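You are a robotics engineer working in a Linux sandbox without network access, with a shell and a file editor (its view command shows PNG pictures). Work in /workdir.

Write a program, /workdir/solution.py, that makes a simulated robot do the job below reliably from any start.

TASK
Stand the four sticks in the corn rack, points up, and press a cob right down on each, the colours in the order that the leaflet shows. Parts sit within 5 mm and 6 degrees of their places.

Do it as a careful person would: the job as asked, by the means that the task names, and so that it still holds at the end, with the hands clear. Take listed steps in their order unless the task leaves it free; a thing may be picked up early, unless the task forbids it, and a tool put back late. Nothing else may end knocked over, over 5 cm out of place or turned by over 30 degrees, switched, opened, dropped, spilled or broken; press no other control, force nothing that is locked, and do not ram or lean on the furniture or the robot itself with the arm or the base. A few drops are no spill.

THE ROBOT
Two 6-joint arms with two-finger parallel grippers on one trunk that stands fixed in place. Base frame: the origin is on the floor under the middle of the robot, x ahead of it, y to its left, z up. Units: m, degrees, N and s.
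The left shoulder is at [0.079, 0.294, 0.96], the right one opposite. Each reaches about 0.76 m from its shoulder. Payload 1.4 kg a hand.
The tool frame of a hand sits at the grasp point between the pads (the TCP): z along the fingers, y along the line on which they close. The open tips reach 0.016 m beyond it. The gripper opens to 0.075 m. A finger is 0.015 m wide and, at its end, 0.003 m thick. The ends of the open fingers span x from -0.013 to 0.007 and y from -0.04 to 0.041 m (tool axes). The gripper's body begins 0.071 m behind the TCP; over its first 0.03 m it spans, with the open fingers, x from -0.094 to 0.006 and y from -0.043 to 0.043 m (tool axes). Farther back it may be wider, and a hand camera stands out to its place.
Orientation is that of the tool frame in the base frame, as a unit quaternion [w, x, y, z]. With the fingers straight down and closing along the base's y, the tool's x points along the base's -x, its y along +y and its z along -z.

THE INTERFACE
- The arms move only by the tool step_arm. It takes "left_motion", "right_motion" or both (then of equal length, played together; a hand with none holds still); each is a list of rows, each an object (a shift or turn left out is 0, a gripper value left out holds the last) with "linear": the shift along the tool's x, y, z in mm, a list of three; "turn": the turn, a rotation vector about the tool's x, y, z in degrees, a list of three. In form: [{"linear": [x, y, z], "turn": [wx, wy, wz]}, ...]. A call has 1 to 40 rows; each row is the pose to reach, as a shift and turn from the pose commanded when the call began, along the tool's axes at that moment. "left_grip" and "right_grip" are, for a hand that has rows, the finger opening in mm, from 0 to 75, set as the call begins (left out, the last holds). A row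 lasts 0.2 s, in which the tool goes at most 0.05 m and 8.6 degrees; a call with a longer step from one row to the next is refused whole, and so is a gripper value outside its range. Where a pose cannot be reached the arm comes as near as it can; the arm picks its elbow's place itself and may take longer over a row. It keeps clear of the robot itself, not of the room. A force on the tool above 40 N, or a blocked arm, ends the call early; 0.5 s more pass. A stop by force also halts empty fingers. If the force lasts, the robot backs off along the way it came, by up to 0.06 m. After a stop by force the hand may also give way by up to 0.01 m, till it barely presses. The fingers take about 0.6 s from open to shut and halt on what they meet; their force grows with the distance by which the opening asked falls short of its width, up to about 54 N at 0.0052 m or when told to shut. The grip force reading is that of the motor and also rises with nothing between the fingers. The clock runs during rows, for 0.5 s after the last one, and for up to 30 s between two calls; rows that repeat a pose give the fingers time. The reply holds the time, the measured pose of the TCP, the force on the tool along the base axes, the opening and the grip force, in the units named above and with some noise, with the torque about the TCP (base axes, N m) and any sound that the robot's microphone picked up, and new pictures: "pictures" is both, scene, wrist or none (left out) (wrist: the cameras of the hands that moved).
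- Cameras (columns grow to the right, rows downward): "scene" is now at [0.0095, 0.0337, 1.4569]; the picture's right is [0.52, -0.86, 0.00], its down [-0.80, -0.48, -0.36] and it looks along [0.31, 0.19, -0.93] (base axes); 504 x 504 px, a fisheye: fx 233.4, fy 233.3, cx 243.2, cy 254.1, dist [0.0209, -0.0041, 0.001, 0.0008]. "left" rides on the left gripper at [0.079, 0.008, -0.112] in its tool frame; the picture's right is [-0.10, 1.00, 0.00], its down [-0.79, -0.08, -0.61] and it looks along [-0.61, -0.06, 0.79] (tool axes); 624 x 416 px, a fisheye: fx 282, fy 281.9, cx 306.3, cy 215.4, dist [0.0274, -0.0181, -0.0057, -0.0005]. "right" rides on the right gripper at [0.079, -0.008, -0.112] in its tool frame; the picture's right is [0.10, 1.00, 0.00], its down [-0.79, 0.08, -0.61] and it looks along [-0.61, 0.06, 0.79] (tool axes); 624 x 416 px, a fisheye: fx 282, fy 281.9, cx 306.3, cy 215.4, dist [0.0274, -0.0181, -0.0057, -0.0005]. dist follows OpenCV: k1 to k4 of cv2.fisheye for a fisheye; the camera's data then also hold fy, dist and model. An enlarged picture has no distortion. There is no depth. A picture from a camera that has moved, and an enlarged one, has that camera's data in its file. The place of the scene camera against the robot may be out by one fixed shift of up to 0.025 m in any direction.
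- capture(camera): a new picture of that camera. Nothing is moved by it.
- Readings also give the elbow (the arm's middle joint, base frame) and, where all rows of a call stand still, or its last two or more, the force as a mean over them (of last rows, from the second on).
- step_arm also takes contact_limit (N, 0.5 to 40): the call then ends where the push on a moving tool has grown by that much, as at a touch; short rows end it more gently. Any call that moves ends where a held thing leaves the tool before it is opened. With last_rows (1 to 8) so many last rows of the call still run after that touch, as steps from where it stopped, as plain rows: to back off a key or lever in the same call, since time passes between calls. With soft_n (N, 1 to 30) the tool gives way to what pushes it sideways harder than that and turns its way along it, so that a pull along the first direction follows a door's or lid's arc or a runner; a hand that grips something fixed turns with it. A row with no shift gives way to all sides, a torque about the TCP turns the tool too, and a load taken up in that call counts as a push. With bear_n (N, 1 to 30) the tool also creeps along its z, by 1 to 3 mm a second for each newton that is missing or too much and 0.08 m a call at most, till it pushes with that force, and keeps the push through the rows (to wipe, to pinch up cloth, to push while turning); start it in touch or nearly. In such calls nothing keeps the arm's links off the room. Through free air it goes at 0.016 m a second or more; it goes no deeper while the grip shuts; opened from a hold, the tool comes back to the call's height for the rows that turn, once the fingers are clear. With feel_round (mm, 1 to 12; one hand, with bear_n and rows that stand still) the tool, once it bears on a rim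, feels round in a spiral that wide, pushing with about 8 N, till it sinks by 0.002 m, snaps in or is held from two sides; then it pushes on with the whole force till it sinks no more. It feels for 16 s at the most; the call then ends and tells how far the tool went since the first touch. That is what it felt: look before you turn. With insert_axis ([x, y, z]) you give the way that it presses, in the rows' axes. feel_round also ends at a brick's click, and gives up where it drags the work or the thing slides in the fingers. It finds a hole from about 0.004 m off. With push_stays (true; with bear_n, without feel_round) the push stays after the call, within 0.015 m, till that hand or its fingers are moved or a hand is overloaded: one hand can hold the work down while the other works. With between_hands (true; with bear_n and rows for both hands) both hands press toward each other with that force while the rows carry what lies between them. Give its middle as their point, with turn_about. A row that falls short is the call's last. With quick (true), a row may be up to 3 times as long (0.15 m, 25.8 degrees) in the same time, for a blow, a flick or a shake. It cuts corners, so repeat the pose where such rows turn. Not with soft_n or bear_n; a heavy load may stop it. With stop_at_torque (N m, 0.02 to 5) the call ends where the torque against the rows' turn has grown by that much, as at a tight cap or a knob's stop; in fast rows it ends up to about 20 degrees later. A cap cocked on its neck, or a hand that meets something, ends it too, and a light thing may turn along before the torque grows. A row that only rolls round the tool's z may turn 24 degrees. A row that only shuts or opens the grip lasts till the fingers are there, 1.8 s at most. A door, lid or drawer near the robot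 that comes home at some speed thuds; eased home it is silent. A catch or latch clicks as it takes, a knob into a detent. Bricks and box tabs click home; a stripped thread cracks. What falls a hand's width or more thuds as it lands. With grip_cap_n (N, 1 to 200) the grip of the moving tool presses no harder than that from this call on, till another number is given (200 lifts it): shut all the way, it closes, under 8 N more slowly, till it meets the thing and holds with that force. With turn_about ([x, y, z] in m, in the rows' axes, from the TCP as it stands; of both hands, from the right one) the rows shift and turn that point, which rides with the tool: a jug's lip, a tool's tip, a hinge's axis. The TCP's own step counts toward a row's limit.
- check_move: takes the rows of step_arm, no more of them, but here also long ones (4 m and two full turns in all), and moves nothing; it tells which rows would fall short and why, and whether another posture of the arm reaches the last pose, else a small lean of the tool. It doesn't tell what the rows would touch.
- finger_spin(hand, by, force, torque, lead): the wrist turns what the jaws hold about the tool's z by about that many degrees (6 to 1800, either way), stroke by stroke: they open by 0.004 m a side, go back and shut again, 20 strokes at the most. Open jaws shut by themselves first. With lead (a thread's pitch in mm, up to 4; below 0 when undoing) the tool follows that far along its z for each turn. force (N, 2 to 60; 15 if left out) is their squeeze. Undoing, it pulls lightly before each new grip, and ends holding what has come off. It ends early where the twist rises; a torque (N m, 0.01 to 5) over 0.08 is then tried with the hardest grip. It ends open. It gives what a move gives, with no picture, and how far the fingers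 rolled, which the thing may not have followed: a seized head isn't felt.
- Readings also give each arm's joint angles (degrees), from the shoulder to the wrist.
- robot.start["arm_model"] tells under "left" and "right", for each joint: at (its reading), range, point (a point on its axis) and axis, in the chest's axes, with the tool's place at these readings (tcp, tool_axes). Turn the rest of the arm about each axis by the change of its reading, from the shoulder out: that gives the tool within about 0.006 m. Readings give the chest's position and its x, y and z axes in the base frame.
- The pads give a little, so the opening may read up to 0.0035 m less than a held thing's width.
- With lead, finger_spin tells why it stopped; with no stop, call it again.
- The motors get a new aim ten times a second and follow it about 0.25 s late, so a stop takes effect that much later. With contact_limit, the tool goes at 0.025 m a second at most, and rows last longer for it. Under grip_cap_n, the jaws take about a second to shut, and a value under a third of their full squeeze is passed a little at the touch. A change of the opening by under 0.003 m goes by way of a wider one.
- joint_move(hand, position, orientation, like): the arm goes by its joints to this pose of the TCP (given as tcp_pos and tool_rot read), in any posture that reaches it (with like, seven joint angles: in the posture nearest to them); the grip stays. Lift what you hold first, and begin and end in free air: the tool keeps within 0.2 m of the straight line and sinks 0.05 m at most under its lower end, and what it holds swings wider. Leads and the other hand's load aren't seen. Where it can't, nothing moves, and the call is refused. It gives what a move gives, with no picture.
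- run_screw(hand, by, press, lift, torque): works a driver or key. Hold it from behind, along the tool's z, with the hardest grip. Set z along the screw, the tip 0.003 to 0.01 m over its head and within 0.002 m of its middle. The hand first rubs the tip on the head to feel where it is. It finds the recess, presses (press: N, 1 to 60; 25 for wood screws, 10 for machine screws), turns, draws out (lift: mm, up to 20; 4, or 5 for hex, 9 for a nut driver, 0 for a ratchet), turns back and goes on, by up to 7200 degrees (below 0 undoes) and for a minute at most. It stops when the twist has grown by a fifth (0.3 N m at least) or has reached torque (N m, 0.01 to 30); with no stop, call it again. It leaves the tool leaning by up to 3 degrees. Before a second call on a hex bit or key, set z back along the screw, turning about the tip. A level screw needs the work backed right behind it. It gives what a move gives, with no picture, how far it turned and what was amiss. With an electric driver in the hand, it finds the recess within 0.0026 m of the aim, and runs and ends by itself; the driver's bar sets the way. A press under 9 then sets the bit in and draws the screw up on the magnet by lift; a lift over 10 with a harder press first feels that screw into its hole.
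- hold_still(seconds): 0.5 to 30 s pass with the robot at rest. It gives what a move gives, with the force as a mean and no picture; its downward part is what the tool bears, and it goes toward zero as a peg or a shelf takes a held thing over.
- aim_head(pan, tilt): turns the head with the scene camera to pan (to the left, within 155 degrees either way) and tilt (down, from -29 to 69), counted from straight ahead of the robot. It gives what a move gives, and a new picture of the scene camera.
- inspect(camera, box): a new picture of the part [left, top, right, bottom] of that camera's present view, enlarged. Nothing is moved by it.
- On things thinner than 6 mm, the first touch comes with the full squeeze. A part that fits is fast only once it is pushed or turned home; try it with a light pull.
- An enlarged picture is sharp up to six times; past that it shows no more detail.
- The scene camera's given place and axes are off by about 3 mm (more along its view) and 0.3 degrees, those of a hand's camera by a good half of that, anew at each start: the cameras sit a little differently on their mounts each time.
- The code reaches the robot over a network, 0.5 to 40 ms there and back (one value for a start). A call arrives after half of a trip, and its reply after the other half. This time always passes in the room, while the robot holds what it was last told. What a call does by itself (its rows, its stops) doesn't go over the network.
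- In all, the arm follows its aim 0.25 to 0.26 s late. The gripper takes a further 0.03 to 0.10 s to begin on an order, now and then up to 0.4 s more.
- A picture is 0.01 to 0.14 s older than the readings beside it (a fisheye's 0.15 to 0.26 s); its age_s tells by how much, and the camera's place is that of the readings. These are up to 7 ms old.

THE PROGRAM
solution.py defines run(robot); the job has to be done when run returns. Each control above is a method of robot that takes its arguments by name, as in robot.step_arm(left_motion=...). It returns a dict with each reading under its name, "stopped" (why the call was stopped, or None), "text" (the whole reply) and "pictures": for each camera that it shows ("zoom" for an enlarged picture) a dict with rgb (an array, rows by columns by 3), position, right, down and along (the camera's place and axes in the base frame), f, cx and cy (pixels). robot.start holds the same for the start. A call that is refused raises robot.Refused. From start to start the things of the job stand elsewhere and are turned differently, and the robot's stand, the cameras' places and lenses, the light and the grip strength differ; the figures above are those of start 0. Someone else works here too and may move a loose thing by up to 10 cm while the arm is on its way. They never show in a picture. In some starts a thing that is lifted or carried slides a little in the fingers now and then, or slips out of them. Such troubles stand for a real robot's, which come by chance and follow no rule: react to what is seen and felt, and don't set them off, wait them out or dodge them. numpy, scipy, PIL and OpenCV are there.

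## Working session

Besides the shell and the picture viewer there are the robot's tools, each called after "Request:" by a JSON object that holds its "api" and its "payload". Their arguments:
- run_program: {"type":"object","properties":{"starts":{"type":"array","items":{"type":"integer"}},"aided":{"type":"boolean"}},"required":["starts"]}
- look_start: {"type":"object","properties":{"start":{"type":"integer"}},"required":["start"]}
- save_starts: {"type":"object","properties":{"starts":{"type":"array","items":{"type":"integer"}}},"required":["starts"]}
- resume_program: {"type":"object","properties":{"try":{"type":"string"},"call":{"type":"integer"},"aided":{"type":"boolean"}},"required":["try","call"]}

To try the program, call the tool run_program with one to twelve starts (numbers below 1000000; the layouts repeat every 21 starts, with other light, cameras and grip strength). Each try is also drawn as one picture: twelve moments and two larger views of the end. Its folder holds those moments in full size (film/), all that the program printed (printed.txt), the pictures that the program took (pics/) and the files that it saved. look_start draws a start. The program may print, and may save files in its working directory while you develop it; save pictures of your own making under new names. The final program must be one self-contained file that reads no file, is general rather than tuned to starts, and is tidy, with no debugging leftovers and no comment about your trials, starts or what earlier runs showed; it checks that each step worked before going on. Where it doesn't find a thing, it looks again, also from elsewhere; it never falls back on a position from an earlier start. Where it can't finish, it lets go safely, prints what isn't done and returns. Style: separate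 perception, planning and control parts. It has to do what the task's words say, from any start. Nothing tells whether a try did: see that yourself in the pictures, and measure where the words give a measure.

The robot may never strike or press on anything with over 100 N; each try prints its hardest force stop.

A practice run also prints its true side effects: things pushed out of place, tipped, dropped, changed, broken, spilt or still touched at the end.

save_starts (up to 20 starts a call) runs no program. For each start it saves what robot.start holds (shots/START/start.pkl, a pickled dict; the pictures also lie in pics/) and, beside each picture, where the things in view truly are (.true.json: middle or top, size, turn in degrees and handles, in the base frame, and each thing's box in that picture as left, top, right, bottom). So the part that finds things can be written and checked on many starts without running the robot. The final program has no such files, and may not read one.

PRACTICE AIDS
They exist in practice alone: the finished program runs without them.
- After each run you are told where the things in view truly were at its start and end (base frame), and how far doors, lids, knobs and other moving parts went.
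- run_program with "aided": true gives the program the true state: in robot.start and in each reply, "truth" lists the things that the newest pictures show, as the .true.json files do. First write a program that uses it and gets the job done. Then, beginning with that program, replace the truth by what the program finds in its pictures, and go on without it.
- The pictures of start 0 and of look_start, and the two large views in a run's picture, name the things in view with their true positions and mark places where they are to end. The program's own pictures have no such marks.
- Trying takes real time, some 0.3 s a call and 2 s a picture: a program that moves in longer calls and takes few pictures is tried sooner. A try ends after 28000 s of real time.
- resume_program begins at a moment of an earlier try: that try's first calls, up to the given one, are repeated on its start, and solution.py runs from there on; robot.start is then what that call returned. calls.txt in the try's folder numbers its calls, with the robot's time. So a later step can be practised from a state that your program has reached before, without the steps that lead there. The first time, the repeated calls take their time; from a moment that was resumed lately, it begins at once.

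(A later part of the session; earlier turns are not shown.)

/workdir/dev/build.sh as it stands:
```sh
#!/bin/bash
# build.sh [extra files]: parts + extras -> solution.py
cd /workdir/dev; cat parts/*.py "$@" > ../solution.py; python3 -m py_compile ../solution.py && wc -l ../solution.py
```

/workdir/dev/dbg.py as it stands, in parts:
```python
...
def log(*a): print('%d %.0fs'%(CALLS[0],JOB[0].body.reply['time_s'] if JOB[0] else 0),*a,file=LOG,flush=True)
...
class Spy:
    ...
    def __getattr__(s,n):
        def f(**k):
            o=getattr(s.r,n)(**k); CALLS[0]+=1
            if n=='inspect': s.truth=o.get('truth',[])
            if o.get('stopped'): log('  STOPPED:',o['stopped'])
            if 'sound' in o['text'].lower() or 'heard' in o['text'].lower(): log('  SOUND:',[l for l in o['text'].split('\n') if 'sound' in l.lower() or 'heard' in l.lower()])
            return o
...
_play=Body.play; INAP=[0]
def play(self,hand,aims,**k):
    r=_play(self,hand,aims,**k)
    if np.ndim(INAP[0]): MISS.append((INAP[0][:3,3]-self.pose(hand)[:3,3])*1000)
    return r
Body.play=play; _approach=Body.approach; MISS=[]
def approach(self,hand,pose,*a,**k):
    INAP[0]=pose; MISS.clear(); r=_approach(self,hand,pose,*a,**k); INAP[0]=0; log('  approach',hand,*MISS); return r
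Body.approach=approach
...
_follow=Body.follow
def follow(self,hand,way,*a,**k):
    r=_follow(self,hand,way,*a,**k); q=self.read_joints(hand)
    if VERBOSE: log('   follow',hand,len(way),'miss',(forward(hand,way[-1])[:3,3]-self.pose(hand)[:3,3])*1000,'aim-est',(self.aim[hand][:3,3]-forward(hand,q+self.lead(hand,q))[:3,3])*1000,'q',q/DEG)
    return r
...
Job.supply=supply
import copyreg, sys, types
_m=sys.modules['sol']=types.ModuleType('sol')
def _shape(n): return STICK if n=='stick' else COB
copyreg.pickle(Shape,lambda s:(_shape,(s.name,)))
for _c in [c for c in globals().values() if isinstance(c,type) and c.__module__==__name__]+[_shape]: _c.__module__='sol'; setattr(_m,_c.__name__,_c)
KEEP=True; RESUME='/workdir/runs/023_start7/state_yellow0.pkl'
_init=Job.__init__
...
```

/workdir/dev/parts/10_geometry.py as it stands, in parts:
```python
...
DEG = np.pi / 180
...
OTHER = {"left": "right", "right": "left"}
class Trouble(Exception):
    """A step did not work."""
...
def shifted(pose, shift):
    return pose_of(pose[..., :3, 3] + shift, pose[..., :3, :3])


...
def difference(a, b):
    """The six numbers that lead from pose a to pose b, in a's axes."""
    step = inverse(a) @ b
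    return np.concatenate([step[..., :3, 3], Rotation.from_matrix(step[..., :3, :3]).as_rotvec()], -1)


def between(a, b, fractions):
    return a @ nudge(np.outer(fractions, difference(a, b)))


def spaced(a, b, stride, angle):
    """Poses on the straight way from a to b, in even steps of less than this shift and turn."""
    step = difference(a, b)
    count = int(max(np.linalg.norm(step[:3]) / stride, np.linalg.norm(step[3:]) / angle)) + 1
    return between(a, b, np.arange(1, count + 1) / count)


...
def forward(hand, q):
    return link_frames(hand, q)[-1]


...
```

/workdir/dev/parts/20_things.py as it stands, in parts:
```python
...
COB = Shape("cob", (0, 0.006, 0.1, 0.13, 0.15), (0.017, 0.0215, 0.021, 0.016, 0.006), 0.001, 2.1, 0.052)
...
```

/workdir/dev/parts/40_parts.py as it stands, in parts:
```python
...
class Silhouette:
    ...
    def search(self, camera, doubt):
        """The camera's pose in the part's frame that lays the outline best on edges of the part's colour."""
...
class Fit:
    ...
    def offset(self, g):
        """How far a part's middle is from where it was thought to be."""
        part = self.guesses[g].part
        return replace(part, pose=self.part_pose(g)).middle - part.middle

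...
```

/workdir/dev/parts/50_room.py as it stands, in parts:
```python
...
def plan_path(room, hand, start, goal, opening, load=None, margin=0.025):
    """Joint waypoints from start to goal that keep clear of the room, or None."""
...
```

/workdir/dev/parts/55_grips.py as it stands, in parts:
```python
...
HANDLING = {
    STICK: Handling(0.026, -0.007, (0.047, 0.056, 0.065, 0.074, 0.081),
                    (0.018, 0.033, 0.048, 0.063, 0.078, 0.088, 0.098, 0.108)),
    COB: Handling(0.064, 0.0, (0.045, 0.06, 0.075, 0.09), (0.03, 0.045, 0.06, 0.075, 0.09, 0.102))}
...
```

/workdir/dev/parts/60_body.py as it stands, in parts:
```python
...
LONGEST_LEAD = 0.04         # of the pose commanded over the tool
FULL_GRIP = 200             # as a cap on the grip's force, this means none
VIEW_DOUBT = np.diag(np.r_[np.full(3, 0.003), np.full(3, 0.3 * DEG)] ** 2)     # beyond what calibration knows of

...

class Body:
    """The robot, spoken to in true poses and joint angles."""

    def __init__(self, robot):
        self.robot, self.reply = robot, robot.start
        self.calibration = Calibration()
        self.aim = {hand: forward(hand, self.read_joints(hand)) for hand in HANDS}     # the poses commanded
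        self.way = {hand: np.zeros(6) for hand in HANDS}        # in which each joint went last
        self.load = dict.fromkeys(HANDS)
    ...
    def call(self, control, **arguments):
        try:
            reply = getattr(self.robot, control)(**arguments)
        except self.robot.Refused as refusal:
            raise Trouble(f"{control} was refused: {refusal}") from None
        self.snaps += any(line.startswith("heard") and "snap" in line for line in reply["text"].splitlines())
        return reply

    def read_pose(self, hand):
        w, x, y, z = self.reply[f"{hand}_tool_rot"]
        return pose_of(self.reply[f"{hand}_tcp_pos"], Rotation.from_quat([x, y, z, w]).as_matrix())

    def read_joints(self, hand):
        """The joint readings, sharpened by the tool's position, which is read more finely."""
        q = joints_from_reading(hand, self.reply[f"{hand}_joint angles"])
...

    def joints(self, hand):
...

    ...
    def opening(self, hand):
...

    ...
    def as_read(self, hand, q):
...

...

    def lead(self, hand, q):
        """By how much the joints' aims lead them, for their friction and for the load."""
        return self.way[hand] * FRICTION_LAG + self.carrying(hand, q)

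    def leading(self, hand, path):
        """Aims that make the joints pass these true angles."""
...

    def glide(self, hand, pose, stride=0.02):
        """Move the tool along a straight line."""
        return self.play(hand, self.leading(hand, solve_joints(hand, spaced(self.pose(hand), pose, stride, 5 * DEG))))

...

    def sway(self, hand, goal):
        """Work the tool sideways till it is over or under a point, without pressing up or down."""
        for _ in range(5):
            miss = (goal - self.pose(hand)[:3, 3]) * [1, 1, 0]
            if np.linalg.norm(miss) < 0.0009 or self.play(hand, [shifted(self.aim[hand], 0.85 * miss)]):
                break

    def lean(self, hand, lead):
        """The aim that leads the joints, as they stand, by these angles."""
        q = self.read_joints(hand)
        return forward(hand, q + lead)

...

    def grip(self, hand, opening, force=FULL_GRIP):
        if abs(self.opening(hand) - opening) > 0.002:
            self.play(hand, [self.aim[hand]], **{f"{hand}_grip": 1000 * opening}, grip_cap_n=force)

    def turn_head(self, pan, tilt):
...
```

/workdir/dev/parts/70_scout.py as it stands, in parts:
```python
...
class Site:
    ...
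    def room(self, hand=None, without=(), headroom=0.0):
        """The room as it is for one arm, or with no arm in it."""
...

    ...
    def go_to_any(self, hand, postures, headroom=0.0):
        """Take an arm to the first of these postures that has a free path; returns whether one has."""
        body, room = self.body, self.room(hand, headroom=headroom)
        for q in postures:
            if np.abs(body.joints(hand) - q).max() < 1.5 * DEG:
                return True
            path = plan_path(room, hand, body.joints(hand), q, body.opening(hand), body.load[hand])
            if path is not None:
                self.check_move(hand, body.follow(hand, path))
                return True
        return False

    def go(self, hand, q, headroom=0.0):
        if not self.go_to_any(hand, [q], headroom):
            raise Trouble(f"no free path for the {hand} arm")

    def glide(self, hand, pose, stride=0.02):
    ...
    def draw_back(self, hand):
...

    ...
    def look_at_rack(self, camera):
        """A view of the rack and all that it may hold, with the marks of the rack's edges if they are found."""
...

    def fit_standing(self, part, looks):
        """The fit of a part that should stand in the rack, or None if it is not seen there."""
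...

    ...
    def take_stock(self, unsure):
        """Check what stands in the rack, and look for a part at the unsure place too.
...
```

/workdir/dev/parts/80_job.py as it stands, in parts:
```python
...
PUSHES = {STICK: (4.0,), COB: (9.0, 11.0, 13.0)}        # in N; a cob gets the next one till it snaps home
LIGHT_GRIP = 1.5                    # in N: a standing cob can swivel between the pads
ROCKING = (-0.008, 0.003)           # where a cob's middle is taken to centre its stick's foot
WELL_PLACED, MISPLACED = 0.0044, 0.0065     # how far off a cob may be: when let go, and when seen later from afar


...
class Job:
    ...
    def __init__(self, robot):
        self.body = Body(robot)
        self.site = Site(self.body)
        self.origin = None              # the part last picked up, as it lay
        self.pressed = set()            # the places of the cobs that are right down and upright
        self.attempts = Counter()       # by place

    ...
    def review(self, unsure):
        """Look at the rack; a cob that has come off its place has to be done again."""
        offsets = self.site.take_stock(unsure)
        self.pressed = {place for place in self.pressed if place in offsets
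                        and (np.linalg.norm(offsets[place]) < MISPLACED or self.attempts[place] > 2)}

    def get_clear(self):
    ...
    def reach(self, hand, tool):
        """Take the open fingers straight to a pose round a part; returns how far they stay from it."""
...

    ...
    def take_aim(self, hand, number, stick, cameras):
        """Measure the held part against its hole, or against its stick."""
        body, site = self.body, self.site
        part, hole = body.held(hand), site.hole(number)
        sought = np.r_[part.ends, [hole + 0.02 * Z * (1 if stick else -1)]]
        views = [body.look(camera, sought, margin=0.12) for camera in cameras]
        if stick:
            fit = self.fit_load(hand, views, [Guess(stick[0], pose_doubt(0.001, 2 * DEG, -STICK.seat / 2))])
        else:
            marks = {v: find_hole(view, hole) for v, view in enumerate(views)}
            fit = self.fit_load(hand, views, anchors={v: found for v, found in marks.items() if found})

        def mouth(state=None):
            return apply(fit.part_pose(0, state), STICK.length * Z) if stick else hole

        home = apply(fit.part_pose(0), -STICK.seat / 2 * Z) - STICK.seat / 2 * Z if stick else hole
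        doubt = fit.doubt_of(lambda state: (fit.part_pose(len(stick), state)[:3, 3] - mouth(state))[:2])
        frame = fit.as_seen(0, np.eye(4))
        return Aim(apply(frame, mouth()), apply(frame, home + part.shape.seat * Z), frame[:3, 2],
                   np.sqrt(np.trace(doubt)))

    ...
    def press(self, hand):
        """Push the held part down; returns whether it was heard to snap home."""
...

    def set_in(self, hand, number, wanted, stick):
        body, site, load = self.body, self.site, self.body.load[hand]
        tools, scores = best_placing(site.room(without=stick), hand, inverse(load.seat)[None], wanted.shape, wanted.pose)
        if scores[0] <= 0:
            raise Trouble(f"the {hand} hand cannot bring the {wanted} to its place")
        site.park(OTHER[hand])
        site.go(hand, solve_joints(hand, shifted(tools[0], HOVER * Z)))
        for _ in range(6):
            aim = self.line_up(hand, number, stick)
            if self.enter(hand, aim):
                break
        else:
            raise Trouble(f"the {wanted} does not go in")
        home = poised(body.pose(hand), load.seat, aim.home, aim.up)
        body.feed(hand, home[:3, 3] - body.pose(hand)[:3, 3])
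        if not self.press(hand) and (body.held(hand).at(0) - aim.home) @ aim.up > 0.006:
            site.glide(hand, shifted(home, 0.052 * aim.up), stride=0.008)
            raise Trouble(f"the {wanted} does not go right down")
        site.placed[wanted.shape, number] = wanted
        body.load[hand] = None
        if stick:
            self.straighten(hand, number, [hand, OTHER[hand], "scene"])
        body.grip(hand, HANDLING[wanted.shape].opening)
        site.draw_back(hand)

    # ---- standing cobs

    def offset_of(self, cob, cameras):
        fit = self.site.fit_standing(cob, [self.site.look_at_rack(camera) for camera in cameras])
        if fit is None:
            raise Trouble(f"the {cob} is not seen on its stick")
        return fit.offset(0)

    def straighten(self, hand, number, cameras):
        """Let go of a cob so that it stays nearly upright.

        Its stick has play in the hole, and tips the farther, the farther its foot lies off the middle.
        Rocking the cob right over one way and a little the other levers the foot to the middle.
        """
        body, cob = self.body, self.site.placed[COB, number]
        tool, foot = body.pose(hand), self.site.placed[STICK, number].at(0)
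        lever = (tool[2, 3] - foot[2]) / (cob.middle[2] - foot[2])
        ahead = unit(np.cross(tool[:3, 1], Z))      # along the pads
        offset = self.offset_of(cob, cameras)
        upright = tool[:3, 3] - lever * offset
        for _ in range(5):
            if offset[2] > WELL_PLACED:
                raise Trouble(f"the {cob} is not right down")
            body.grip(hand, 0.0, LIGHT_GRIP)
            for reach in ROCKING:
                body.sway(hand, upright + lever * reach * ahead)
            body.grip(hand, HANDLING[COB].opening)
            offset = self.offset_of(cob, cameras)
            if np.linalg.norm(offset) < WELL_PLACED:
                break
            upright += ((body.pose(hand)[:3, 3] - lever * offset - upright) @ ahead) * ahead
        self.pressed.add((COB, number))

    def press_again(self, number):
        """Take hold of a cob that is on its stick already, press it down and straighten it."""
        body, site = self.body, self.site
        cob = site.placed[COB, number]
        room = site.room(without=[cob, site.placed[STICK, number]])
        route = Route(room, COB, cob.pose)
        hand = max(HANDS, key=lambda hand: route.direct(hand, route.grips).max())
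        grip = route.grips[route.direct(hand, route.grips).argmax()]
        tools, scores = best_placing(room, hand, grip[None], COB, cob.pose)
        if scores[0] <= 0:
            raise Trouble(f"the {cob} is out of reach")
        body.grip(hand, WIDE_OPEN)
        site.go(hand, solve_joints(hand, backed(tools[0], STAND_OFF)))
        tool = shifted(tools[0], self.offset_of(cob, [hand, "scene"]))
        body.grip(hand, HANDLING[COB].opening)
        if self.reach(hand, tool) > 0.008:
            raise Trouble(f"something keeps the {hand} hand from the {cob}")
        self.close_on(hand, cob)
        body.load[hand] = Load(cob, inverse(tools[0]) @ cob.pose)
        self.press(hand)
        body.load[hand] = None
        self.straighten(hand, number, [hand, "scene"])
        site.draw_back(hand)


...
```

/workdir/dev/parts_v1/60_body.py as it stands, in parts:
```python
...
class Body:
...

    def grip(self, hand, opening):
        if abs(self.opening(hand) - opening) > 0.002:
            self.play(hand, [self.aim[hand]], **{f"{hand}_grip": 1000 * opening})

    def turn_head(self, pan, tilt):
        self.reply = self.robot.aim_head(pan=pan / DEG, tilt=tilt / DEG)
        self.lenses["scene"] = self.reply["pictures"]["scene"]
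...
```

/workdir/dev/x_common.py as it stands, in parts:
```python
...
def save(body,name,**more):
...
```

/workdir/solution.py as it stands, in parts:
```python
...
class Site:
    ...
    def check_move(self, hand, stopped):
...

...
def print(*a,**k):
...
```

View /workdir/pics/m1.png

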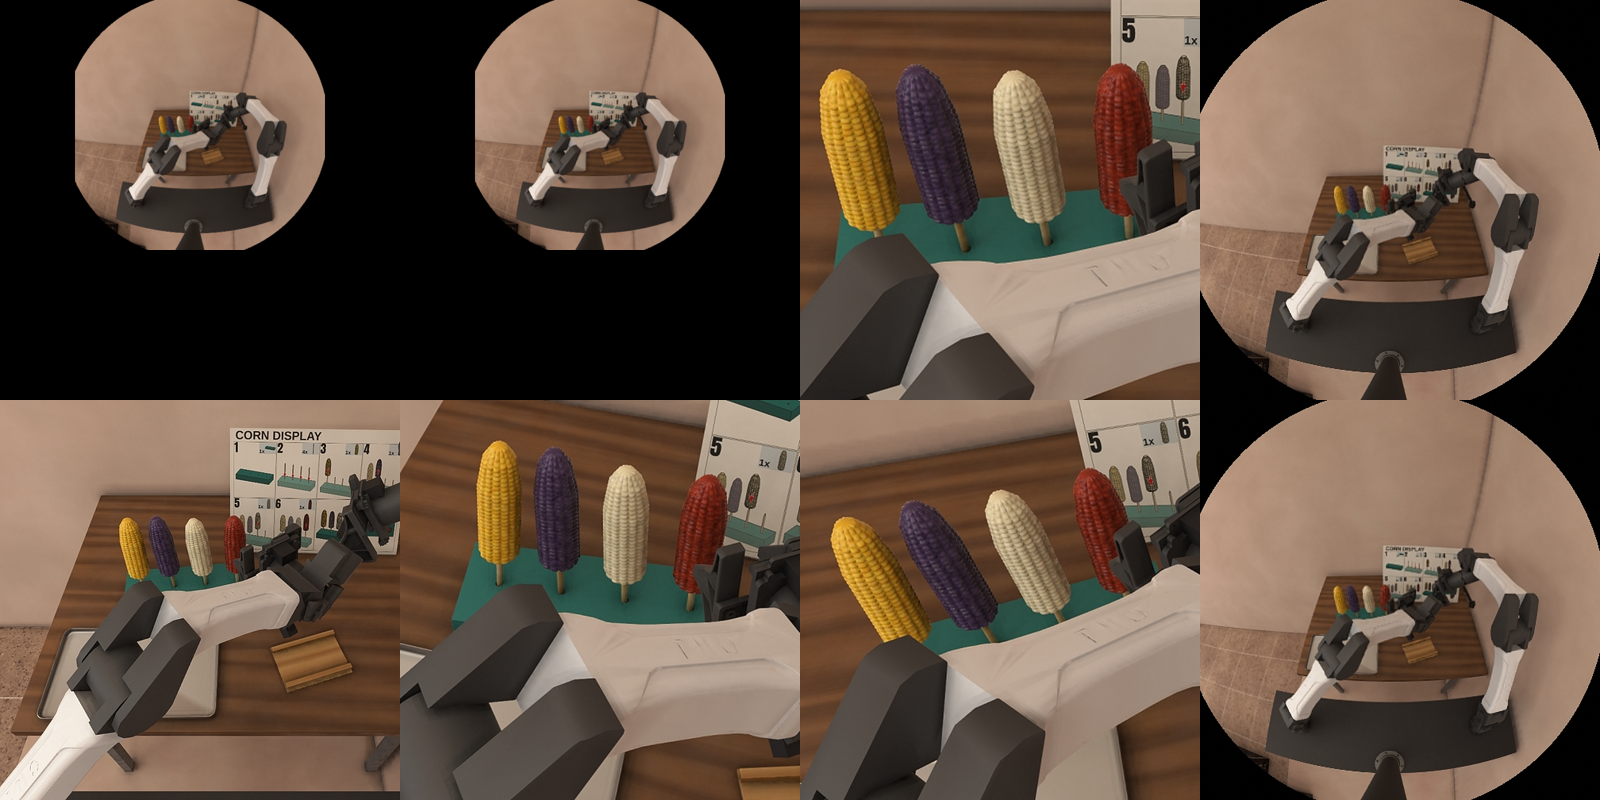

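```bash
cd /workdir/dev; python3 - <<'E'
s=open('dbg.py').read()
s=s.replace("""    r=_play(self,hand,aims,**k)
    if np.ndim""","""    r=_play(self,hand,aims,**k)
    extra=[l for l in self.reply['text'].split('\\n') if not l.startswith(('time','left','right','chest','head','heard','truth'))]
    far=np.linalg.norm(self.read_pose(hand)[:3,3]-self.aim[hand][:3,3])
    if far>0.05 or (extra and not r): log('  TEXT',hand,'far %.3f'%far,str(extra)[:500])
    if np.ndim""")
s=s.replace("RESUME='/workdir/runs/023_start7/state_yellow0.pkl'","RESUME='/workdir/runs/029_start7/state_cob3_771.pkl'")
open('dbg.py','w').write(s)
E
ls ../runs/029_start7/*.pkl | grep state; ./build.sh dbg.py
```

```text
../runs/029_start7/state_cob0_336.pkl
../runs/029_start7/state_cob0_469.pkl
../runs/029_start7/state_cob0_654.pkl
../runs/029_start7/state_cob1_409.pkl
../runs/029_start7/state_cob1_505.pkl
../runs/029_start7/state_cob1_689.pkl
../runs/029_start7/state_cob2_540.pkl
../runs/029_start7/state_cob2_723.pkl
../runs/029_start7/state_cob2_864.pkl
../runs/029_start7/state_cob3_771.pkl
2540 ../solution.py
```

Request:
{"api": "resume_program", "payload": {"try": "029_start7", "call": 771}}

```text
start 7: the program ran to its end; ended at 1541 s after 116 calls; force stops 0; side effects: none; picture: runs/030_start7/film.png
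truly, at the start (base frame, m): corn rack middle [0.582, 0.124, 0.762], turned -84.0 degrees; corn stick middle [0.408, -0.084, 0.759], turned -72.0 degrees; corn stick middle [0.419, -0.116, 0.759], turned -72.0 degrees; corn stick middle [0.429, -0.149, 0.759], turned -72.0 degrees; corn stick middle [0.439, -0.181, 0.759], turned -72.0 degrees; yellow corn cob middle [0.396, 0.182, 0.765], turned -89.0 degrees; purple corn cob middle [0.394, 0.336, 0.765], turned -89.0 degrees; white corn cob middle [0.397, 0.105, 0.765], turned -89.0 degrees; red corn cob middle [0.395, 0.259, 0.765], turned -89.0 degrees; cob tray middle [0.395, 0.221, 0.747], turned -89.0 degrees; stick rest middle [0.421, -0.133, 0.748], turned -72.0 degrees
truly, at the end (base frame, m): corn rack middle [0.582, 0.124, 0.762], turned -84.0 degrees; corn stick middle [0.57, 0.227, 0.812], turned -30.0 degrees; corn stick middle [0.576, 0.16, 0.812], turned 6.0 degrees; corn stick middle [0.587, 0.089, 0.812], turned -12.0 degrees; corn stick middle [0.591, 0.021, 0.812], turned -24.0 degrees; yellow corn cob middle [0.567, 0.222, 0.912], turned -93.0 degrees; purple corn cob middle [0.573, 0.164, 0.912], turned -78.0 degrees; white corn cob middle [0.589, 0.089, 0.912], turned -89.0 degrees; red corn cob middle [0.587, 0.024, 0.912], turned -81.0 degrees; stick rest middle [0.421, -0.133, 0.748], turned -72.0 degrees; cob tray middle [0.395, 0.221, 0.747], turned -89.0 degrees
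```

```bash
cd /workdir/runs/030_start7; grep -E "TEXT|PRINT|STOPPED|supply|recover|find_rack|take_stock" log.txt | cut -c1-620 | head -40
```

```text
771 1344s supply cob 3 real 484s
773 1348s   TEXT left far 0.005 ['stops so far: 7']
774 1351s   TEXT left far 0.007 ['stops so far: 7']
777 1355s   TEXT left far 0.005 ['stops so far: 7']
778 1355s   TEXT left far 0.009 ['stops so far: 7']
779 1358s   TEXT left far 0.005 ['stops so far: 7']
780 1361s   TEXT left far 0.005 ['stops so far: 7']
781 1363s   TEXT left far 0.007 ['stops so far: 7']
782 1364s   TEXT left far 0.008 ['stops so far: 7']
783 1365s   TEXT left far 0.007 ['stops so far: 7']
784 1366s   TEXT left far 0.006 ['stops so far: 7']
785 1367s   TEXT left far 0.013 ['stops so far: 7']
788 1379s   TEXT left far 0.011 ['stops so far: 7']
789 1384s   TEXT right far 0.002 ['stops so far: 7']
795 1393s   TEXT left far 0.009 ['stops so far: 7']
796 1396s   TEXT left far 0.006 ['stops so far: 7']
797 1399s   TEXT left far 0.008 ['stops so far: 7']
802 1408s   TEXT left far 0.011 ['stops so far: 7']
803 1411s   TEXT left far 0.010 ['stops so far: 7']
804 1414s   TEXT left far 0.010 ['stops so far: 7']
805 1417s   TEXT left far 0.007 ['stops so far: 7']
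806 1419s   TEXT left far 0.008 ['stops so far: 7']
807 1422s   TEXT left far 0.006 ['stops so far: 7']
808 1424s   TEXT left far 0.078 ['stops so far: 7']
809 1426s   TEXT left far 0.004 ['stops so far: 7']
815 1432s   TEXT left far 0.004 ['stops so far: 7']
816 1434s   TEXT left far 0.007 ['stops so far: 7']
817 1434s   TEXT left far 0.008 ['stops so far: 7']
818 1435s   TEXT left far 0.008 ['stops so far: 7']
819 1436s   TEXT left far 0.004 ['stops so far: 7']
820 1436s   TEXT left far 0.005 ['stops so far: 7']
821 1437s   TEXT left far 0.005 ['stops so far: 7']
822 1438s   TEXT left far 0.005 ['stops so far: 7']
828 1446s   TEXT left far 0.005 ['stops so far: 7']
829 1447s   TEXT left far 0.007 ['stops so far: 7']
830 1447s   TEXT left far 0.008 ['stops so far: 7']
831 1448s   TEXT left far 0.008 ['stops so far: 7']
832 1449s   TEXT left far 0.008 ['stops so far: 7']
833 1450s   TEXT left far 0.004 ['stops so far: 7']
834 1450s   TEXT left far 0.005 ['stops so far: 7']
```

```bash
cd /workdir/runs/030_start7; grep -v "far 0.0[01]. \['stops so far: 7'\]" log.txt | tail -32 | cut -c1-420; tail -25 calls.txt | tr '\n' ';'
```

```text
862 1507s   TEXT left far 0.088 ['stops so far: 7']
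863 1508s   push left . . -> [579.9  96.8 940.4]
864 1508s   STOPPED: stopped in row 13 (left hand): the arm was blocked; the commanded pose is now the measured one
865 1513s   TEXT left far 0.000 ['stops so far: 8']
865 1513s   push left . . -> [579.9  97.3 940.1]
866 1513s   STOPPED: stopped in row 16 (left hand): the arm was blocked; the commanded pose is now the measured one
867 1518s   TEXT left far 0.000 ['stops so far: 9']
867 1518s   push left . . -> [578.3  97.5 940.2]
867 1518s   press left -> False
870 1519s     fit014 ['l', 's*'] white cob agree 0.98 0.00 moved [ 1.3  1.5  0.1 -1.1  1.1 -0. ] views [-1.5  0.2 -0.4 -0.  -0.1 -0. ] [-0.8 -1.7  1.  -0.1  0.  -0. ]
870 1519s   offset_of white cob . -> [2.8 2.9 0. ] = 4.0 
871 1520s   TEXT left far 0.001 ['stops so far: 9']
872 1522s   TEXT left far 0.004 ['stops so far: 9']
873 1522s   TEXT left far 0.005 ['stops so far: 9']
874 1523s   TEXT left far 0.004 ['stops so far: 9']
875 1524s   TEXT left far 0.004 ['stops so far: 9']
876 1524s   TEXT left far 0.004 ['stops so far: 9']
877 1525s   TEXT left far 0.004 ['stops so far: 9']
878 1526s   TEXT left far 0.005 ['stops so far: 9']
881 1527s     fit015 ['l*', 's*'] white cob agree 0.99 0.00 moved [ 0.7 -0.1  0.7 -0.   0.6  0. ] views [-1.6  0.8 -1.  -0.2 -0.2 -0.1] [-1.  -1.9  0.9 -0.1  0.  -0. ]
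881 1527s   offset_of white cob . -> [ 1.5 -0.   0.7] = 1.7 
882 1530s   TEXT left far 0.009 ['stops so far: 9']
883 1537s   TEXT left far 0.002 ['stops so far: 9']
884 1537s     fit016 ['s*'] yellow cob agree 0.99 moved [-1.6 -2.5  0.5  2.  -1.3  0. ] views
884 1537s     fit017 ['s*'] purple cob agree 1.00 moved [-1.6  2.7  0.1 -2.3 -1.3 -0. ] views
884 1537s     fit018 ['s*'] white cob agree 1.00 moved [ 2.2 -0.   0.5 -0.3  1.7  0. ] views
884 1537s     fit019 ['s*'] red cob agree 1.00 moved [-1.9  2.5  0.1 -1.8 -1.5  0. ] views
884 1537s   take_stock . -> rack [572.9 128.1] cob0 [-3.4 -5.2  0.4] cob1 [-3.4  5.8 -0. ] cob2 [4.4 0.3 0.5] cob3 [-3.9  4.9 -0. ]
885 1539s   TEXT left far 0.001 ['stops so far: 9']
886 1540s   TEXT right far 0.002 ['stops so far: 9']
887 1541s   TEXT left far 0.003 ['stops so far: 9']
887 1541s end, real 717s
863 1508.3 s step_arm;864 1512.0 s step_arm;865 1512.7 s step_arm;866 1516.9 s step_arm;867 1517.6 s step_arm;868 1518.7 s hold_still;869 1518.7 s inspect;870 1518.9 s inspect;871 1520.4 s step_arm;872 1521.6 s step_arm;873 1522.3 s step_arm;874 1523.1 s step_arm;875 1523.8 s step_arm;876 1524.5 s step_arm;877 1525.2 s step_arm;878 1526.2 s step_arm;879 1527.2 s hold_still;880 1527.2 s inspect;881 1527.4 s inspect;882 1529.5 s step_arm;883 1536.8 s step_arm;884 1536.9 s inspect;885 1539.3 s step_arm;886 1540.0 s step_arm;887 1541.0 s step_arm;
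```

```bash
cd /workdir/runs/030_start7; awk '$1>=838 && $1<=858' log.txt | cut -c1-220; awk '$1>=838 && $1<=858' calls.txt | tr '\n' ';'
```

```text
842 1455s     fit008 ['l*', 'r', 's'] red cob agree 0.59 0.94 0.73 moved [-1.4  1.8 -0.2 -1.2 -1.1  0. ] views [-1.7 -0.2 -1.4 -0.3 -0.4 -0.4] [-1.7  0.4 -0.5 -0.  -0.1 -0.1] [ 0.2 -0.4  0.1  0.   0.  -0. ]
842 1455s   offset_of red cob . -> [-2.9  3.3 -0.3] = 4.4 
843 1460s   TEXT left far 0.013 ['stops so far: 7']
844 1463s   TEXT right far 0.008 ['stops so far: 7']
845 1472s   TEXT left far 0.004 ['stops so far: 7']
846 1472s     fit009 ['s*'] yellow cob agree 0.98 moved [-1.6 -2.5  0.5  2.1 -1.3  0. ] views
846 1472s     fit010 ['s*'] purple cob agree 1.00 moved [-1.6  2.7  0.1 -2.3 -1.3 -0. ] views
846 1472s     fit011 ['s*'] white cob agree 1.00 moved [ 2.9  2.5  0.6 -2.1  2.3  0. ] views
846 1472s     fit012 ['s*'] red cob agree 1.00 moved [-1.8  2.1  0.  -1.4 -1.4 -0. ] views
846 1472s   take_stock . -> rack [572.9 128.1] cob0 [-3.4 -5.2  0.4] cob1 [-3.4  5.7 -0. ] cob2 [6.  5.2 0.5] cob3 [-3.7  4.  -0. ]
846 1472s supply cob 2 real 644s
846 1472s press_again 2
847 1477s   TEXT left far 0.004 ['stops so far: 7']
848 1485s   TEXT left far 0.003 ['stops so far: 7']
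851 1486s     fit013 ['l*', 's'] white cob agree 1.00 0.95 moved [ 1.3  2.2  0.5 -1.8  1.  -0. ] views [-0.2 -0.7 -0.6 -0.2 -0.2 -0.1] [ 0.1  1.2  0.3 -0.2  0.  -0. ]
851 1486s   offset_of white cob . -> [2.6 4.5 0.4] = 5.2 
852 1490s   TEXT left far 0.003 ['stops so far: 7']
853 1490s   TEXT left far 0.008 ['stops so far: 7']
854 1493s   TEXT left far 0.002 ['stops so far: 7']
855 1496s   TEXT left far 0.004 ['stops so far: 7']
856 1499s   TEXT left far 0.004 ['stops so far: 7']
856 1499s   approach left [-3.2  1.8 -5.3] [ 0.6 -1.5  1.2] [ 0.3  0.4 -0.4]
857 1500s   TEXT left far 0.003 ['stops so far: 7']
857 1500s   feed left . -> [-0.6  0.9 -1.3] F [-3.4  1.8  0.3]
858 1501s   TEXT left far 0.004 ['stops so far: 7']
838 1453.6 s hold_still;839 1453.6 s inspect;840 1455.0 s hold_still;841 1455.0 s inspect;842 1455.4 s inspect;843 1459.6 s step_arm;844 1463.2 s step_arm;845 1472.1 s step_arm;846 1472.1 s inspect;847 1477.3 s step_arm;848 1485.3 s step_arm;849 1486.3 s hold_still;850 1486.4 s inspect;851 1486.7 s inspect;852 1489.7 s step_arm;853 1490.4 s step_arm;854 1493.2 s step_arm;855 1496.0 s step_arm;856 1498.7 s step_arm;857 1500.4 s step_arm;858 1501.2 s step_arm;
```

```bash
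cd /workdir/dev; cat > x9.py <<'E'
import time, numpy as np
def run(robot):
    print('t0',time.time())
    def show(r,h='left'):
        print([l for l in r['text'].split('\n') if not l.startswith(('left','right','chest','head'))], r['stopped'], r[h+'_tcp_pos'])
    s=robot.start
    print(s['left_tcp_pos'],s['right_tcp_pos'])
    d=np.array(s['right_tcp_pos'])-np.array(s['left_tcp_pos'])
    d=np.array([-d[0],d[1],-d[2]])*1000
    rows=[{'linear':(d*k/20).tolist()} for k in range(1,21)]
    print(robot.check_move(left_motion=rows)['text'][:600])
    show(robot.step_arm(left_motion=rows))
    show(robot.step_arm(left_motion=[{'linear':[0,0,0]}]*2))
    for _ in range(4): show(robot.step_arm(left_motion=[{'linear':[0,20,0]}]*2))
    print('t1',time.time())
E
cp x9.py ../solution.py
```

```text
(no output)
```

Request:
{"api": "run_program", "payload": {"starts": [0,1,2]}}

```text
start 0: the program ran to its end; ended at 8 s after 7 calls; force stops 0; side effects: none; picture: runs/031_start0/film.png
truly, at the start (base frame, m): corn rack middle [0.7, 0.052, 0.762], turned -90.0 degrees; corn stick middle [0.555, -0.131, 0.759], turned -91.0 degrees; corn stick middle [0.554, -0.165, 0.759], turned -91.0 degrees; corn stick middle [0.553, -0.199, 0.759], turned -91.0 degrees; corn stick middle [0.552, -0.233, 0.759], turned -91.0 degrees; yellow corn cob middle [0.516, 0.13, 0.765], turned -90.0 degrees; purple corn cob middle [0.516, 0.284, 0.765], turned -90.0 degrees; white corn cob middle [0.515, 0.053, 0.765], turned -90.0 degrees; red corn cob middle [0.516, 0.207, 0.765], turned -90.0 degrees; cob tray middle [0.516, 0.169, 0.747], turned -90.0 degrees; stick rest middle [0.551, -0.182, 0.748], turned -91.0 degrees
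truly, at the end (base frame, m): corn rack middle [0.7, 0.052, 0.762], turned -90.0 degrees; corn stick middle [0.555, -0.131, 0.759], turned -91.0 degrees; corn stick middle [0.554, -0.165, 0.759], turned -91.0 degrees; corn stick middle [0.553, -0.199, 0.759], turned -91.0 degrees; corn stick middle [0.552, -0.233, 0.759], turned -91.0 degrees; yellow corn cob middle [0.516, 0.13, 0.765], turned -90.0 degrees; purple corn cob middle [0.516, 0.284, 0.765], turned -90.0 degrees; white corn cob middle [0.515, 0.053, 0.765], turned -90.0 degrees; red corn cob middle [0.516, 0.207, 0.765], turned -90.0 degrees; cob tray middle [0.516, 0.169, 0.747], turned -90.0 degrees; stick rest middle [0.551, -0.182, 0.748], turned -91.0 degrees
t0 1797895444.6424506
[0.3388, 0.2059, 0.9725] [0.25, -0.1053, 1.0212]
left hand would fall short: row 12, 13, 14, 15, 16, 17, 18, 19, 20 (row 12: the arm would meet the other arm; short by 0.017 m and 0.0 degrees; no clear posture reaches the last pose from here)
['time_s: 3.0'] None [0.2904, 0.036, 0.9988]
['time_s: 4.0'] None [0.2904, 0.0359, 0.9988]
['time_s: 4.9'] None [0.2895, 0.0509, 0.9936]
['time_s: 5.9'] None [0.2902, 0.0715, 0.9955]
['time_s: 6.8'] None [0.2897, 0.0918, 0.9949]
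['time_s: 7.8'] None [0.2898, 0.1124, 0.9969]
t1 1797895449.5775745

start 1: the program ran to its end; ended at 7 s after 7 calls; force stops 0; side effects: none; picture: runs/031_start1/film.png
truly, at the start (base frame, m): corn rack middle [0.587, 0.151, 0.762], turned -91.0 degrees; corn stick middle [0.507, -0.093, 0.759], turned -64.0 degrees; corn stick middle [0.522, -0.123, 0.759], turned -64.0 degrees; corn stick middle [0.537, -0.154, 0.759], turned -64.0 degrees; corn stick middle [0.551, -0.185, 0.759], turned -64.0 degrees; yellow corn cob middle [0.408, 0.194, 0.765], turned -88.0 degrees; purple corn cob middle [0.404, 0.348, 0.765], turned -88.0 degrees; white corn cob middle [0.411, 0.117, 0.765], turned -88.0 degrees; red corn cob middle [0.406, 0.271, 0.765], turned -88.0 degrees; cob tray middle [0.407, 0.233, 0.747], turned -88.0 degrees; stick rest middle [0.527, -0.14, 0.748], turned -64.0 degrees
truly, at the end (base frame, m): corn rack middle [0.587, 0.151, 0.762], turned -91.0 degrees; corn stick middle [0.507, -0.093, 0.759], turned -64.0 degrees; corn stick middle [0.522, -0.123, 0.759], turned -64.0 degrees; corn stick middle [0.537, -0.154, 0.759], turned -64.0 degrees; corn stick middle [0.551, -0.185, 0.759], turned -64.0 degrees; yellow corn cob middle [0.408, 0.194, 0.765], turned -88.0 degrees; purple corn cob middle [0.404, 0.348, 0.765], turned -88.0 degrees; white corn cob middle [0.411, 0.117, 0.765], turned -88.0 degrees; red corn cob middle [0.406, 0.271, 0.765], turned -88.0 degrees; cob tray middle [0.407, 0.233, 0.747], turned -88.0 degrees; stick rest middle [0.527, -0.14, 0.748], turned -64.0 degrees
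t0 1797895444.5262113
[0.2736, 0.1907, 1.0322] [0.2666, -0.0531, 0.9733]
left hand would fall short: row 8, 9, 10, 11, 12, 13, 14, 15, 16, 17, 18, 19, 20 (row 8: the arm would meet the other arm; short by 0.007 m and 0.0 degrees; no clear posture reaches the last pose from here)
['time_s: 2.2'] None [0.2683, 0.1032, 1.0113]
['time_s: 3.1'] None [0.2683, 0.1032, 1.0113]
['time_s: 4.0'] None [0.2719, 0.1173, 1.0095]
['time_s: 4.9'] None [0.27, 0.1377, 1.0112]
['time_s: 5.8'] None [0.2714, 0.1588, 1.0114]
['time_s: 6.7'] None [0.2705, 0.1792, 1.0118]
t1 1797895448.6568544

start 2: the program ran to its end; ended at 7 s after 7 calls; force stops 0; side effects: none; picture: runs/031_start2/film.png
truly, at the start (base frame, m): corn rack middle [0.584, 0.101, 0.762], turned -88.0 degrees; corn stick middle [0.516, -0.116, 0.759], turned -120.0 degrees; corn stick middle [0.499, -0.146, 0.759], turned -120.0 degrees; corn stick middle [0.482, -0.175, 0.759], turned -120.0 degrees; corn stick middle [0.465, -0.205, 0.759], turned -120.0 degrees; yellow corn cob middle [0.409, 0.198, 0.765], turned -90.0 degrees; purple corn cob middle [0.41, 0.352, 0.765], turned -90.0 degrees; white corn cob middle [0.408, 0.121, 0.765], turned -90.0 degrees; red corn cob middle [0.409, 0.275, 0.765], turned -90.0 degrees; cob tray middle [0.409, 0.237, 0.747], turned -90.0 degrees; stick rest middle [0.488, -0.159, 0.748], turned -120.0 degrees
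truly, at the end (base frame, m): corn rack middle [0.584, 0.101, 0.762], turned -88.0 degrees; corn stick middle [0.516, -0.116, 0.759], turned -120.0 degrees; corn stick middle [0.499, -0.146, 0.759], turned -120.0 degrees; corn stick middle [0.482, -0.175, 0.759], turned -120.0 degrees; corn stick middle [0.465, -0.205, 0.759], turned -120.0 degrees; yellow corn cob middle [0.409, 0.198, 0.765], turned -90.0 degrees; purple corn cob middle [0.41, 0.352, 0.765], turned -90.0 degrees; white corn cob middle [0.408, 0.121, 0.765], turned -90.0 degrees; red corn cob middle [0.409, 0.275, 0.765], turned -90.0 degrees; cob tray middle [0.409, 0.237, 0.747], turned -90.0 degrees; stick rest middle [0.488, -0.159, 0.748], turned -120.0 degrees
t0 1797895444.6544368
[0.2979, 0.1524, 0.9966] [0.2683, -0.0521, 0.9726]
left hand would fall short: row 7, 8, 9, 10, 11, 12, 13, 14, 15, 16, 17, 18, 19, 20 (row 7: the arm would meet the other arm; short by 0.012 m and 0.0 degrees; no clear posture reaches the last pose from here)
['time_s: 2.0'] None [0.2863, 0.0958, 0.9896]
['time_s: 3.0'] None [0.2863, 0.0957, 0.9896]
['time_s: 3.9'] None [0.2881, 0.1122, 0.9872]
['time_s: 4.9'] None [0.2879, 0.1313, 0.9887]
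['time_s: 5.8'] None [0.2878, 0.1527, 0.9886]
['time_s: 6.8'] None [0.2896, 0.1718, 0.9895]
t1 1797895448.8895853
```

```bash
cd /workdir/runs/030_start7; python3 -c "
from PIL import Image
im=Image.open('film.png'); print(im.size); w,h=im.size; im.crop((0,int(h*0.55),w,h)).save('/workdir/pics/m1.png')"; ls /workdir/start0/pics; cat /workdir/shots/7/pics/000_scene.true.json 2>/dev/null | head -c 1200
```

```text
(1280, 1000)
000_left.json
000_left.png
000_right.json
000_right.png
000_scene.json
000_scene.png
{"time_s": 0.0, "things": [{"name": "corn rack", "centre": [0.582, 0.124, 0.762], "size": [0.29, 0.11, 0.045], "yaw": -84.0, "tilt": 0, "foot_top_z": [0.74, 0.785], "box": [160, 277, 237, 315]}, {"name": "corn stick", "centre": [0.408, -0.084, 0.759], "size": [0.007, 0.007, 0.13], "yaw": -72.0, "tilt": 90, "foot_top_z": [0.756, 0.763]}, {"name": "corn stick", "centre": [0.419, -0.116, 0.759], "size": [0.007, 0.007, 0.13], "yaw": -72.0, "tilt": 90, "foot_top_z": [0.756, 0.763]}, {"name": "corn stick", "centre": [0.429, -0.149, 0.759], "size": [0.007, 0.007, 0.13], "yaw": -72.0, "tilt": 90, "foot_top_z": [0.756, 0.763]}, {"name": "corn stick", "centre": [0.439, -0.181, 0.759], "size": [0.007, 0.007, 0.13], "yaw": -72.0, "tilt": 90, "foot_top_z": [0.756, 0.763], "box": [278, 316, 292, 338]}, {"name": "yellow corn cob", "centre": [0.396, 0.182, 0.765], "size": [0.044, 0.043, 0.15], "yaw": -89.0, "tilt": 90, "foot_top_z": [0.744, 0.787], "box": [170, 317, 189, 360]}, {"name": "purple corn cob", "centre": [0.394, 0.336, 0.765], "size": [0.044, 0.043, 0.15], "yaw": -89.0, "tilt": 90, "foot_top_z": [0.744, 0.787], "box": [127, 316, 150, 359]}, {"name": "white corn cob", "centre": [0.397, 0
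```

View /workdir/pics/m1.png

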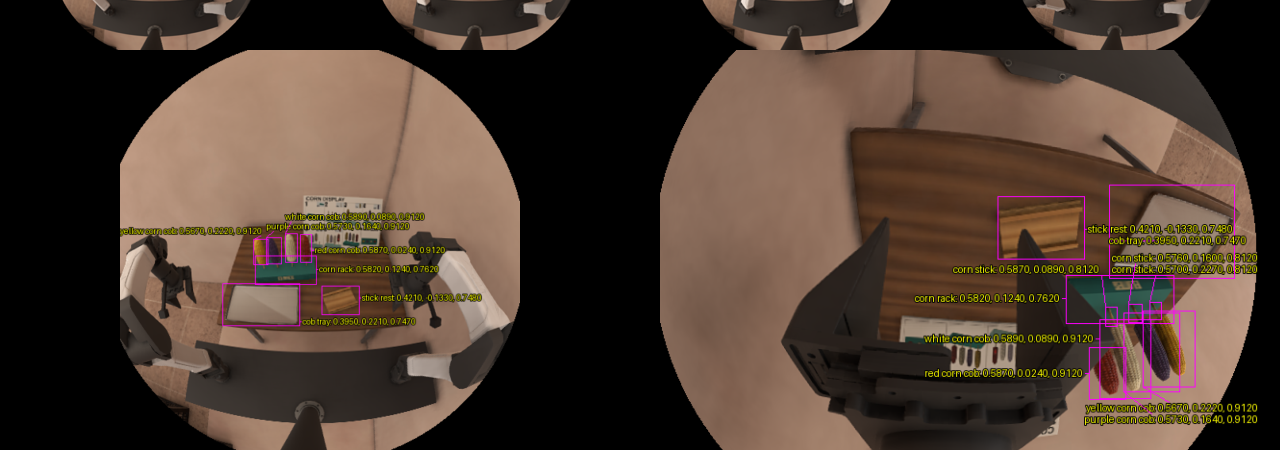

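```bash
cd /workdir/dev; rm -rf parts_v2; cp -r parts parts_v2; head -40 parts/10_geometry.py; python3 - <<'E'
import re
def sub(f,a,b):
    s=open(f).read(); assert s.count(a)==1,(f,a,s.count(a)); open(f,'w').write(s.replace(a,b))
f='parts/60_body.py'
s=open(f).read()
a=s.index('    def play(self'); b=s.index('    def lead(self')
s=s[:a]+'''    def motion(self, hand, aims):
        steps = difference(self.aim[hand], np.array(aims))
        return {f"{hand}_motion": [{"linear": (step[:3] * 1000).tolist(), "turn": (step[3:] / DEG).tolist()}
                                   for step in steps]}

    def rehearse(self, hand, aims):
        """How many of these aims the robot would reach, and why it would go no farther."""
        verdict = self.call("check_move", **self.motion(hand, aims))["text"]
        short = re.search(r"fall short.*?\\(row (\\d+): ([^;)]*)", verdict)
        return (int(short[1]) - 1, short[2]) if short else (len(aims), None)

    def resync(self, hand):
        self.aim[hand], self.way[hand] = forward(hand, self.read_joints(hand)), np.zeros(6)

    def play(self, hand, aims):
        """Send the tool through these poses; returns why it stopped early, if it did.

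        A row that falls short would end its call unannounced, so such rows are left out.
        """
        poses = [self.aim[hand]]
        for aim in aims:
            poses += list(spaced(poses[-1], aim, 0.045, 8 * DEG))
        for first in range(1, len(poses), MOST_ROWS):
            count, hindrance = self.rehearse(hand, poses[first:first + MOST_ROWS])
            if count:
                self.reply = self.call("step_arm", **self.motion(hand, poses[first:first + count]))
                self.aim[hand] = poses[first + count - 1]
                if self.reply["stopped"]:
                    self.resync(hand)
                    return self.reply["stopped"]
            if hindrance:
                return hindrance
        return None

'''+s[b:]
a=s.index('    def follow(self'); b=s.index('    def glide(self')
s=s[:a]+'''    def can_follow(self, hand, waypoints):
        """Whether the robot's own care for its limits and its other arm lets it follow these waypoints."""
        path = np.array(joint_path(hand, self.joints(hand), waypoints))
        sample = path[::-(len(path) // MOST_ROWS + 1)][::-1]
        return self.rehearse(hand, forward(hand, self.as_read(hand, sample)))[1] is None

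    def follow(self, hand, waypoints):
        """Move the joints evenly from one waypoint to the next."""
        leg = np.abs(waypoints[-1] - ([self.joints(hand)] + waypoints)[-2])
        stopped = self.play(hand, self.leading(hand, joint_path(hand, self.joints(hand), waypoints) + waypoints[-1:]))
        if stopped:
            return stopped
        if np.linalg.norm(difference(self.read_pose(hand), self.aim[hand])[:3]) > LONGEST_LEAD:
            self.resync(hand)
            return "it fell short"
        if leg[:3].min() > 3 * DEG:
            # The pose commanded is never told, but after a long move it shows in the readings.
            q = self.read_joints(hand)
            self.aim[hand] = between(self.aim[hand], forward(hand, q + self.lead(hand, q)), [0.4])[0]
        return None

'''+s[b:]
a=s.index('    def sway(self'); b=s.index('    def lean(self')
s=s[:a]+s[b:]
s=s.replace('''    def grip(self, hand, opening, force=FULL_GRIP):
        if abs(self.opening(hand) - opening) > 0.002:
            self.play(hand, [self.aim[hand]], **{f"{hand}_grip": 1000 * opening}, grip_cap_n=force)
''','''    def grip(self, hand, opening):
        if abs(self.opening(hand) - opening) > 0.002:
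            self.reply = self.call("step_arm", **self.motion(hand, [self.aim[hand]]), **{f"{hand}_grip": 1000 * opening})
            if self.reply["stopped"]:
                self.resync(hand)
''')
s=s.replace('''FULL_GRIP = 200             # as a cap on the grip's force, this means none
''','''MOST_ROWS = 40              # in one call
''')
s=s.replace('''class Body:''','''def joint_path(hand, start, waypoints):
    """Joint angles, a row's step apart, on the way through these waypoints."""
    path = [start]
    for q in waypoints:
        probe = forward(hand, np.linspace(path[-1], q, 9))
        steps = 8 * difference(probe[:-1], probe[1:])
        count = max(np.linalg.norm(steps[:, :3], axis=1).max() / 0.035,
                    np.linalg.norm(steps[:, 3:], axis=1).max() / (7 * DEG), np.abs(q - path[-1]).max() / (6 * DEG))
        path += list(np.linspace(path[-1], q, int(count) + 2)[1:])
    return path[1:]


class Body:''')
s=s.rstrip('\n')+'\n\n\n'
open(f,'w').write(s)

f='parts/70_scout.py'
sub(f,'''        body, room = self.body, self.room(hand, headroom=headroom)
        for q in postures:
            if np.abs(body.joints(hand) - q).max() < 1.5 * DEG:
                return True
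            path = plan_path(room, hand, body.joints(hand), q, body.opening(hand), body.load[hand])
            if path is not None:
                self.check_move(hand, body.follow(hand, path))
                return True
        return False
''','''        body, room = self.body, self.room(hand, headroom=headroom)
        for q in postures:
            if np.abs(body.joints(hand) - q).max() < 1.5 * DEG:
                return True
            for berth in (0.0, 0.03, 0.07):
                wary = replace(room, other_arm=(room.other_arm[0], room.other_arm[1] + berth))
                path = plan_path(wary, hand, body.joints(hand), q, body.opening(hand), body.load[hand])
                if path is None:
                    break
                if body.can_follow(hand, path):
                    self.check_move(hand, body.follow(hand, path))
                    return True
        return False
''')

f='parts/80_job.py'
sub(f,'''LIGHT_GRIP = 1.5                    # in N: a standing cob can swivel between the pads
ROCKING = (-0.008, 0.003)           # where a cob's middle is taken to centre its stick's foot
WELL_PLACED, MISPLACED = 0.0044, 0.0065     # how far off a cob may be: when let go, and when seen later from afar
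''','''RIGHT_DOWN = 0.004                  # a part seen higher than this over its place is not right down
''')
sub(f,'''the places of the cobs that are right down and upright''','''the places of the cobs that are right down''')
sub(f,'''        """Look at the rack; a cob that has come off its place has to be done again."""
        offsets = self.site.take_stock(unsure)
        self.pressed = {place for place in self.pressed if place in offsets
                        and (np.linalg.norm(offsets[place]) < MISPLACED or self.attempts[place] > 2)}
''','''        """Look at the rack; a cob that is not seen right down has to be done again."""
        offsets = self.site.take_stock(unsure)
        self.pressed = {place for place in self.pressed if place in offsets and offsets[place][2] < RIGHT_DOWN}
''')
sub(f,'''        if not self.press(hand) and (body.held''','''        snapped = self.press(hand)
        if not snapped and (body.held''')
sub(f,'''        if stick:
            self.straighten(hand, number, [hand, OTHER[hand], "scene"])
''','''        if stick and snapped:
            self.pressed.add((COB, number))
''')
s=open(f).read()
a=s.index('    # ---- standing cobs'); b=s.index('    def press_again')
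s=s[:a]+s[b:]
open(f,'w').write(s)
sub(f,'''Take hold of a cob that is on its stick already, press it down and straighten it.''','''Take hold of a cob that is on its stick already, and press it down.''')
sub(f,'''        tool = shifted(tools[0], self.offset_of(cob, [hand, "scene"]))
        body.grip(hand, HANDLING[COB].opening)
        if self.reach(hand, tool) > 0.008:''','''        fit = site.fit_standing(cob, [site.look_at_rack(hand), site.look_at_rack("scene")])
        if fit is None:
            raise Trouble(f"the {cob} is not seen on its stick")
        body.grip(hand, HANDLING[COB].opening)
        if self.reach(hand, shifted(tools[0], fit.offset(0))) > 0.008:''')
sub(f,'''        self.straighten(hand, number, [hand, "scene"])
        site.draw_back(hand)''','''        self.pressed.add((COB, number))
        body.grip(hand, HANDLING[COB].opening)
        site.draw_back(hand)''')
sub('parts/10_geometry.py','import copy\n','import copy\nimport re\n')

f='dbg.py'
s=open(f).read()
s=re.sub(r"traced\(Job,'offset_of'.*\n","",s)
s=re.sub(r"    extra=.*\n    far=.*\n    if far.*\n","",s)
s=re.sub(r"RESUME='[^']*'","RESUME=None",s)
s=s.replace("            if o.get('stopped')","            if n=='check_move' and ('short' in o['text'] or CALLS[0]<4): log('  CHECK:',re.sub(r'(, \\d+)+','..',o['text'])[:200])\n            if o.get('stopped')")
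open(f,'w').write(s)
E
./build.sh dbg.py
```

```text
"""Stand four sticks in the corn rack and press a cob down on each, in the leaflet's order.

The arms' readings are too rough for the job, so the program first calibrates both arms and
all cameras on the rack. Every part is picked up lying, passed between the hands where that
gives a better hold, and guided into place under the eyes of both hand cameras.

Parts: geometry and kinematics, perception, planning, control. Lengths are in metres and
angles in radians; poses are 4 x 4 matrices in the base frame.
"""
import copy
import itertools
from collections import Counter
from dataclasses import dataclass, replace

import cv2
import numpy as np
from scipy import ndimage
from scipy.optimize import least_squares
from scipy.spatial.transform import Rotation

# ======================================================================================
# Geometry and kinematics
# ======================================================================================

DEG = np.pi / 180
X, Y, Z = np.eye(3)
HANDS = ("left", "right")
SIGN = {"left": 1.0, "right": -1.0}
OTHER = {"left": "right", "right": "left"}


class Trouble(Exception):
    """A step did not work."""


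def unit(v):
    return v / np.maximum(np.linalg.norm(v, axis=-1, keepdims=True), 1e-12)


def angle_between(a, b):
2541 ../solution.py
```

```bash
df -h /workdir | tail -1; du -sh /workdir/runs/029_start7 /workdir/runs/023_start7
```

```text
/dev/vda        252G  9.1G   73G  12% /
1.2G	/workdir/runs/029_start7
793M	/workdir/runs/023_start7
```

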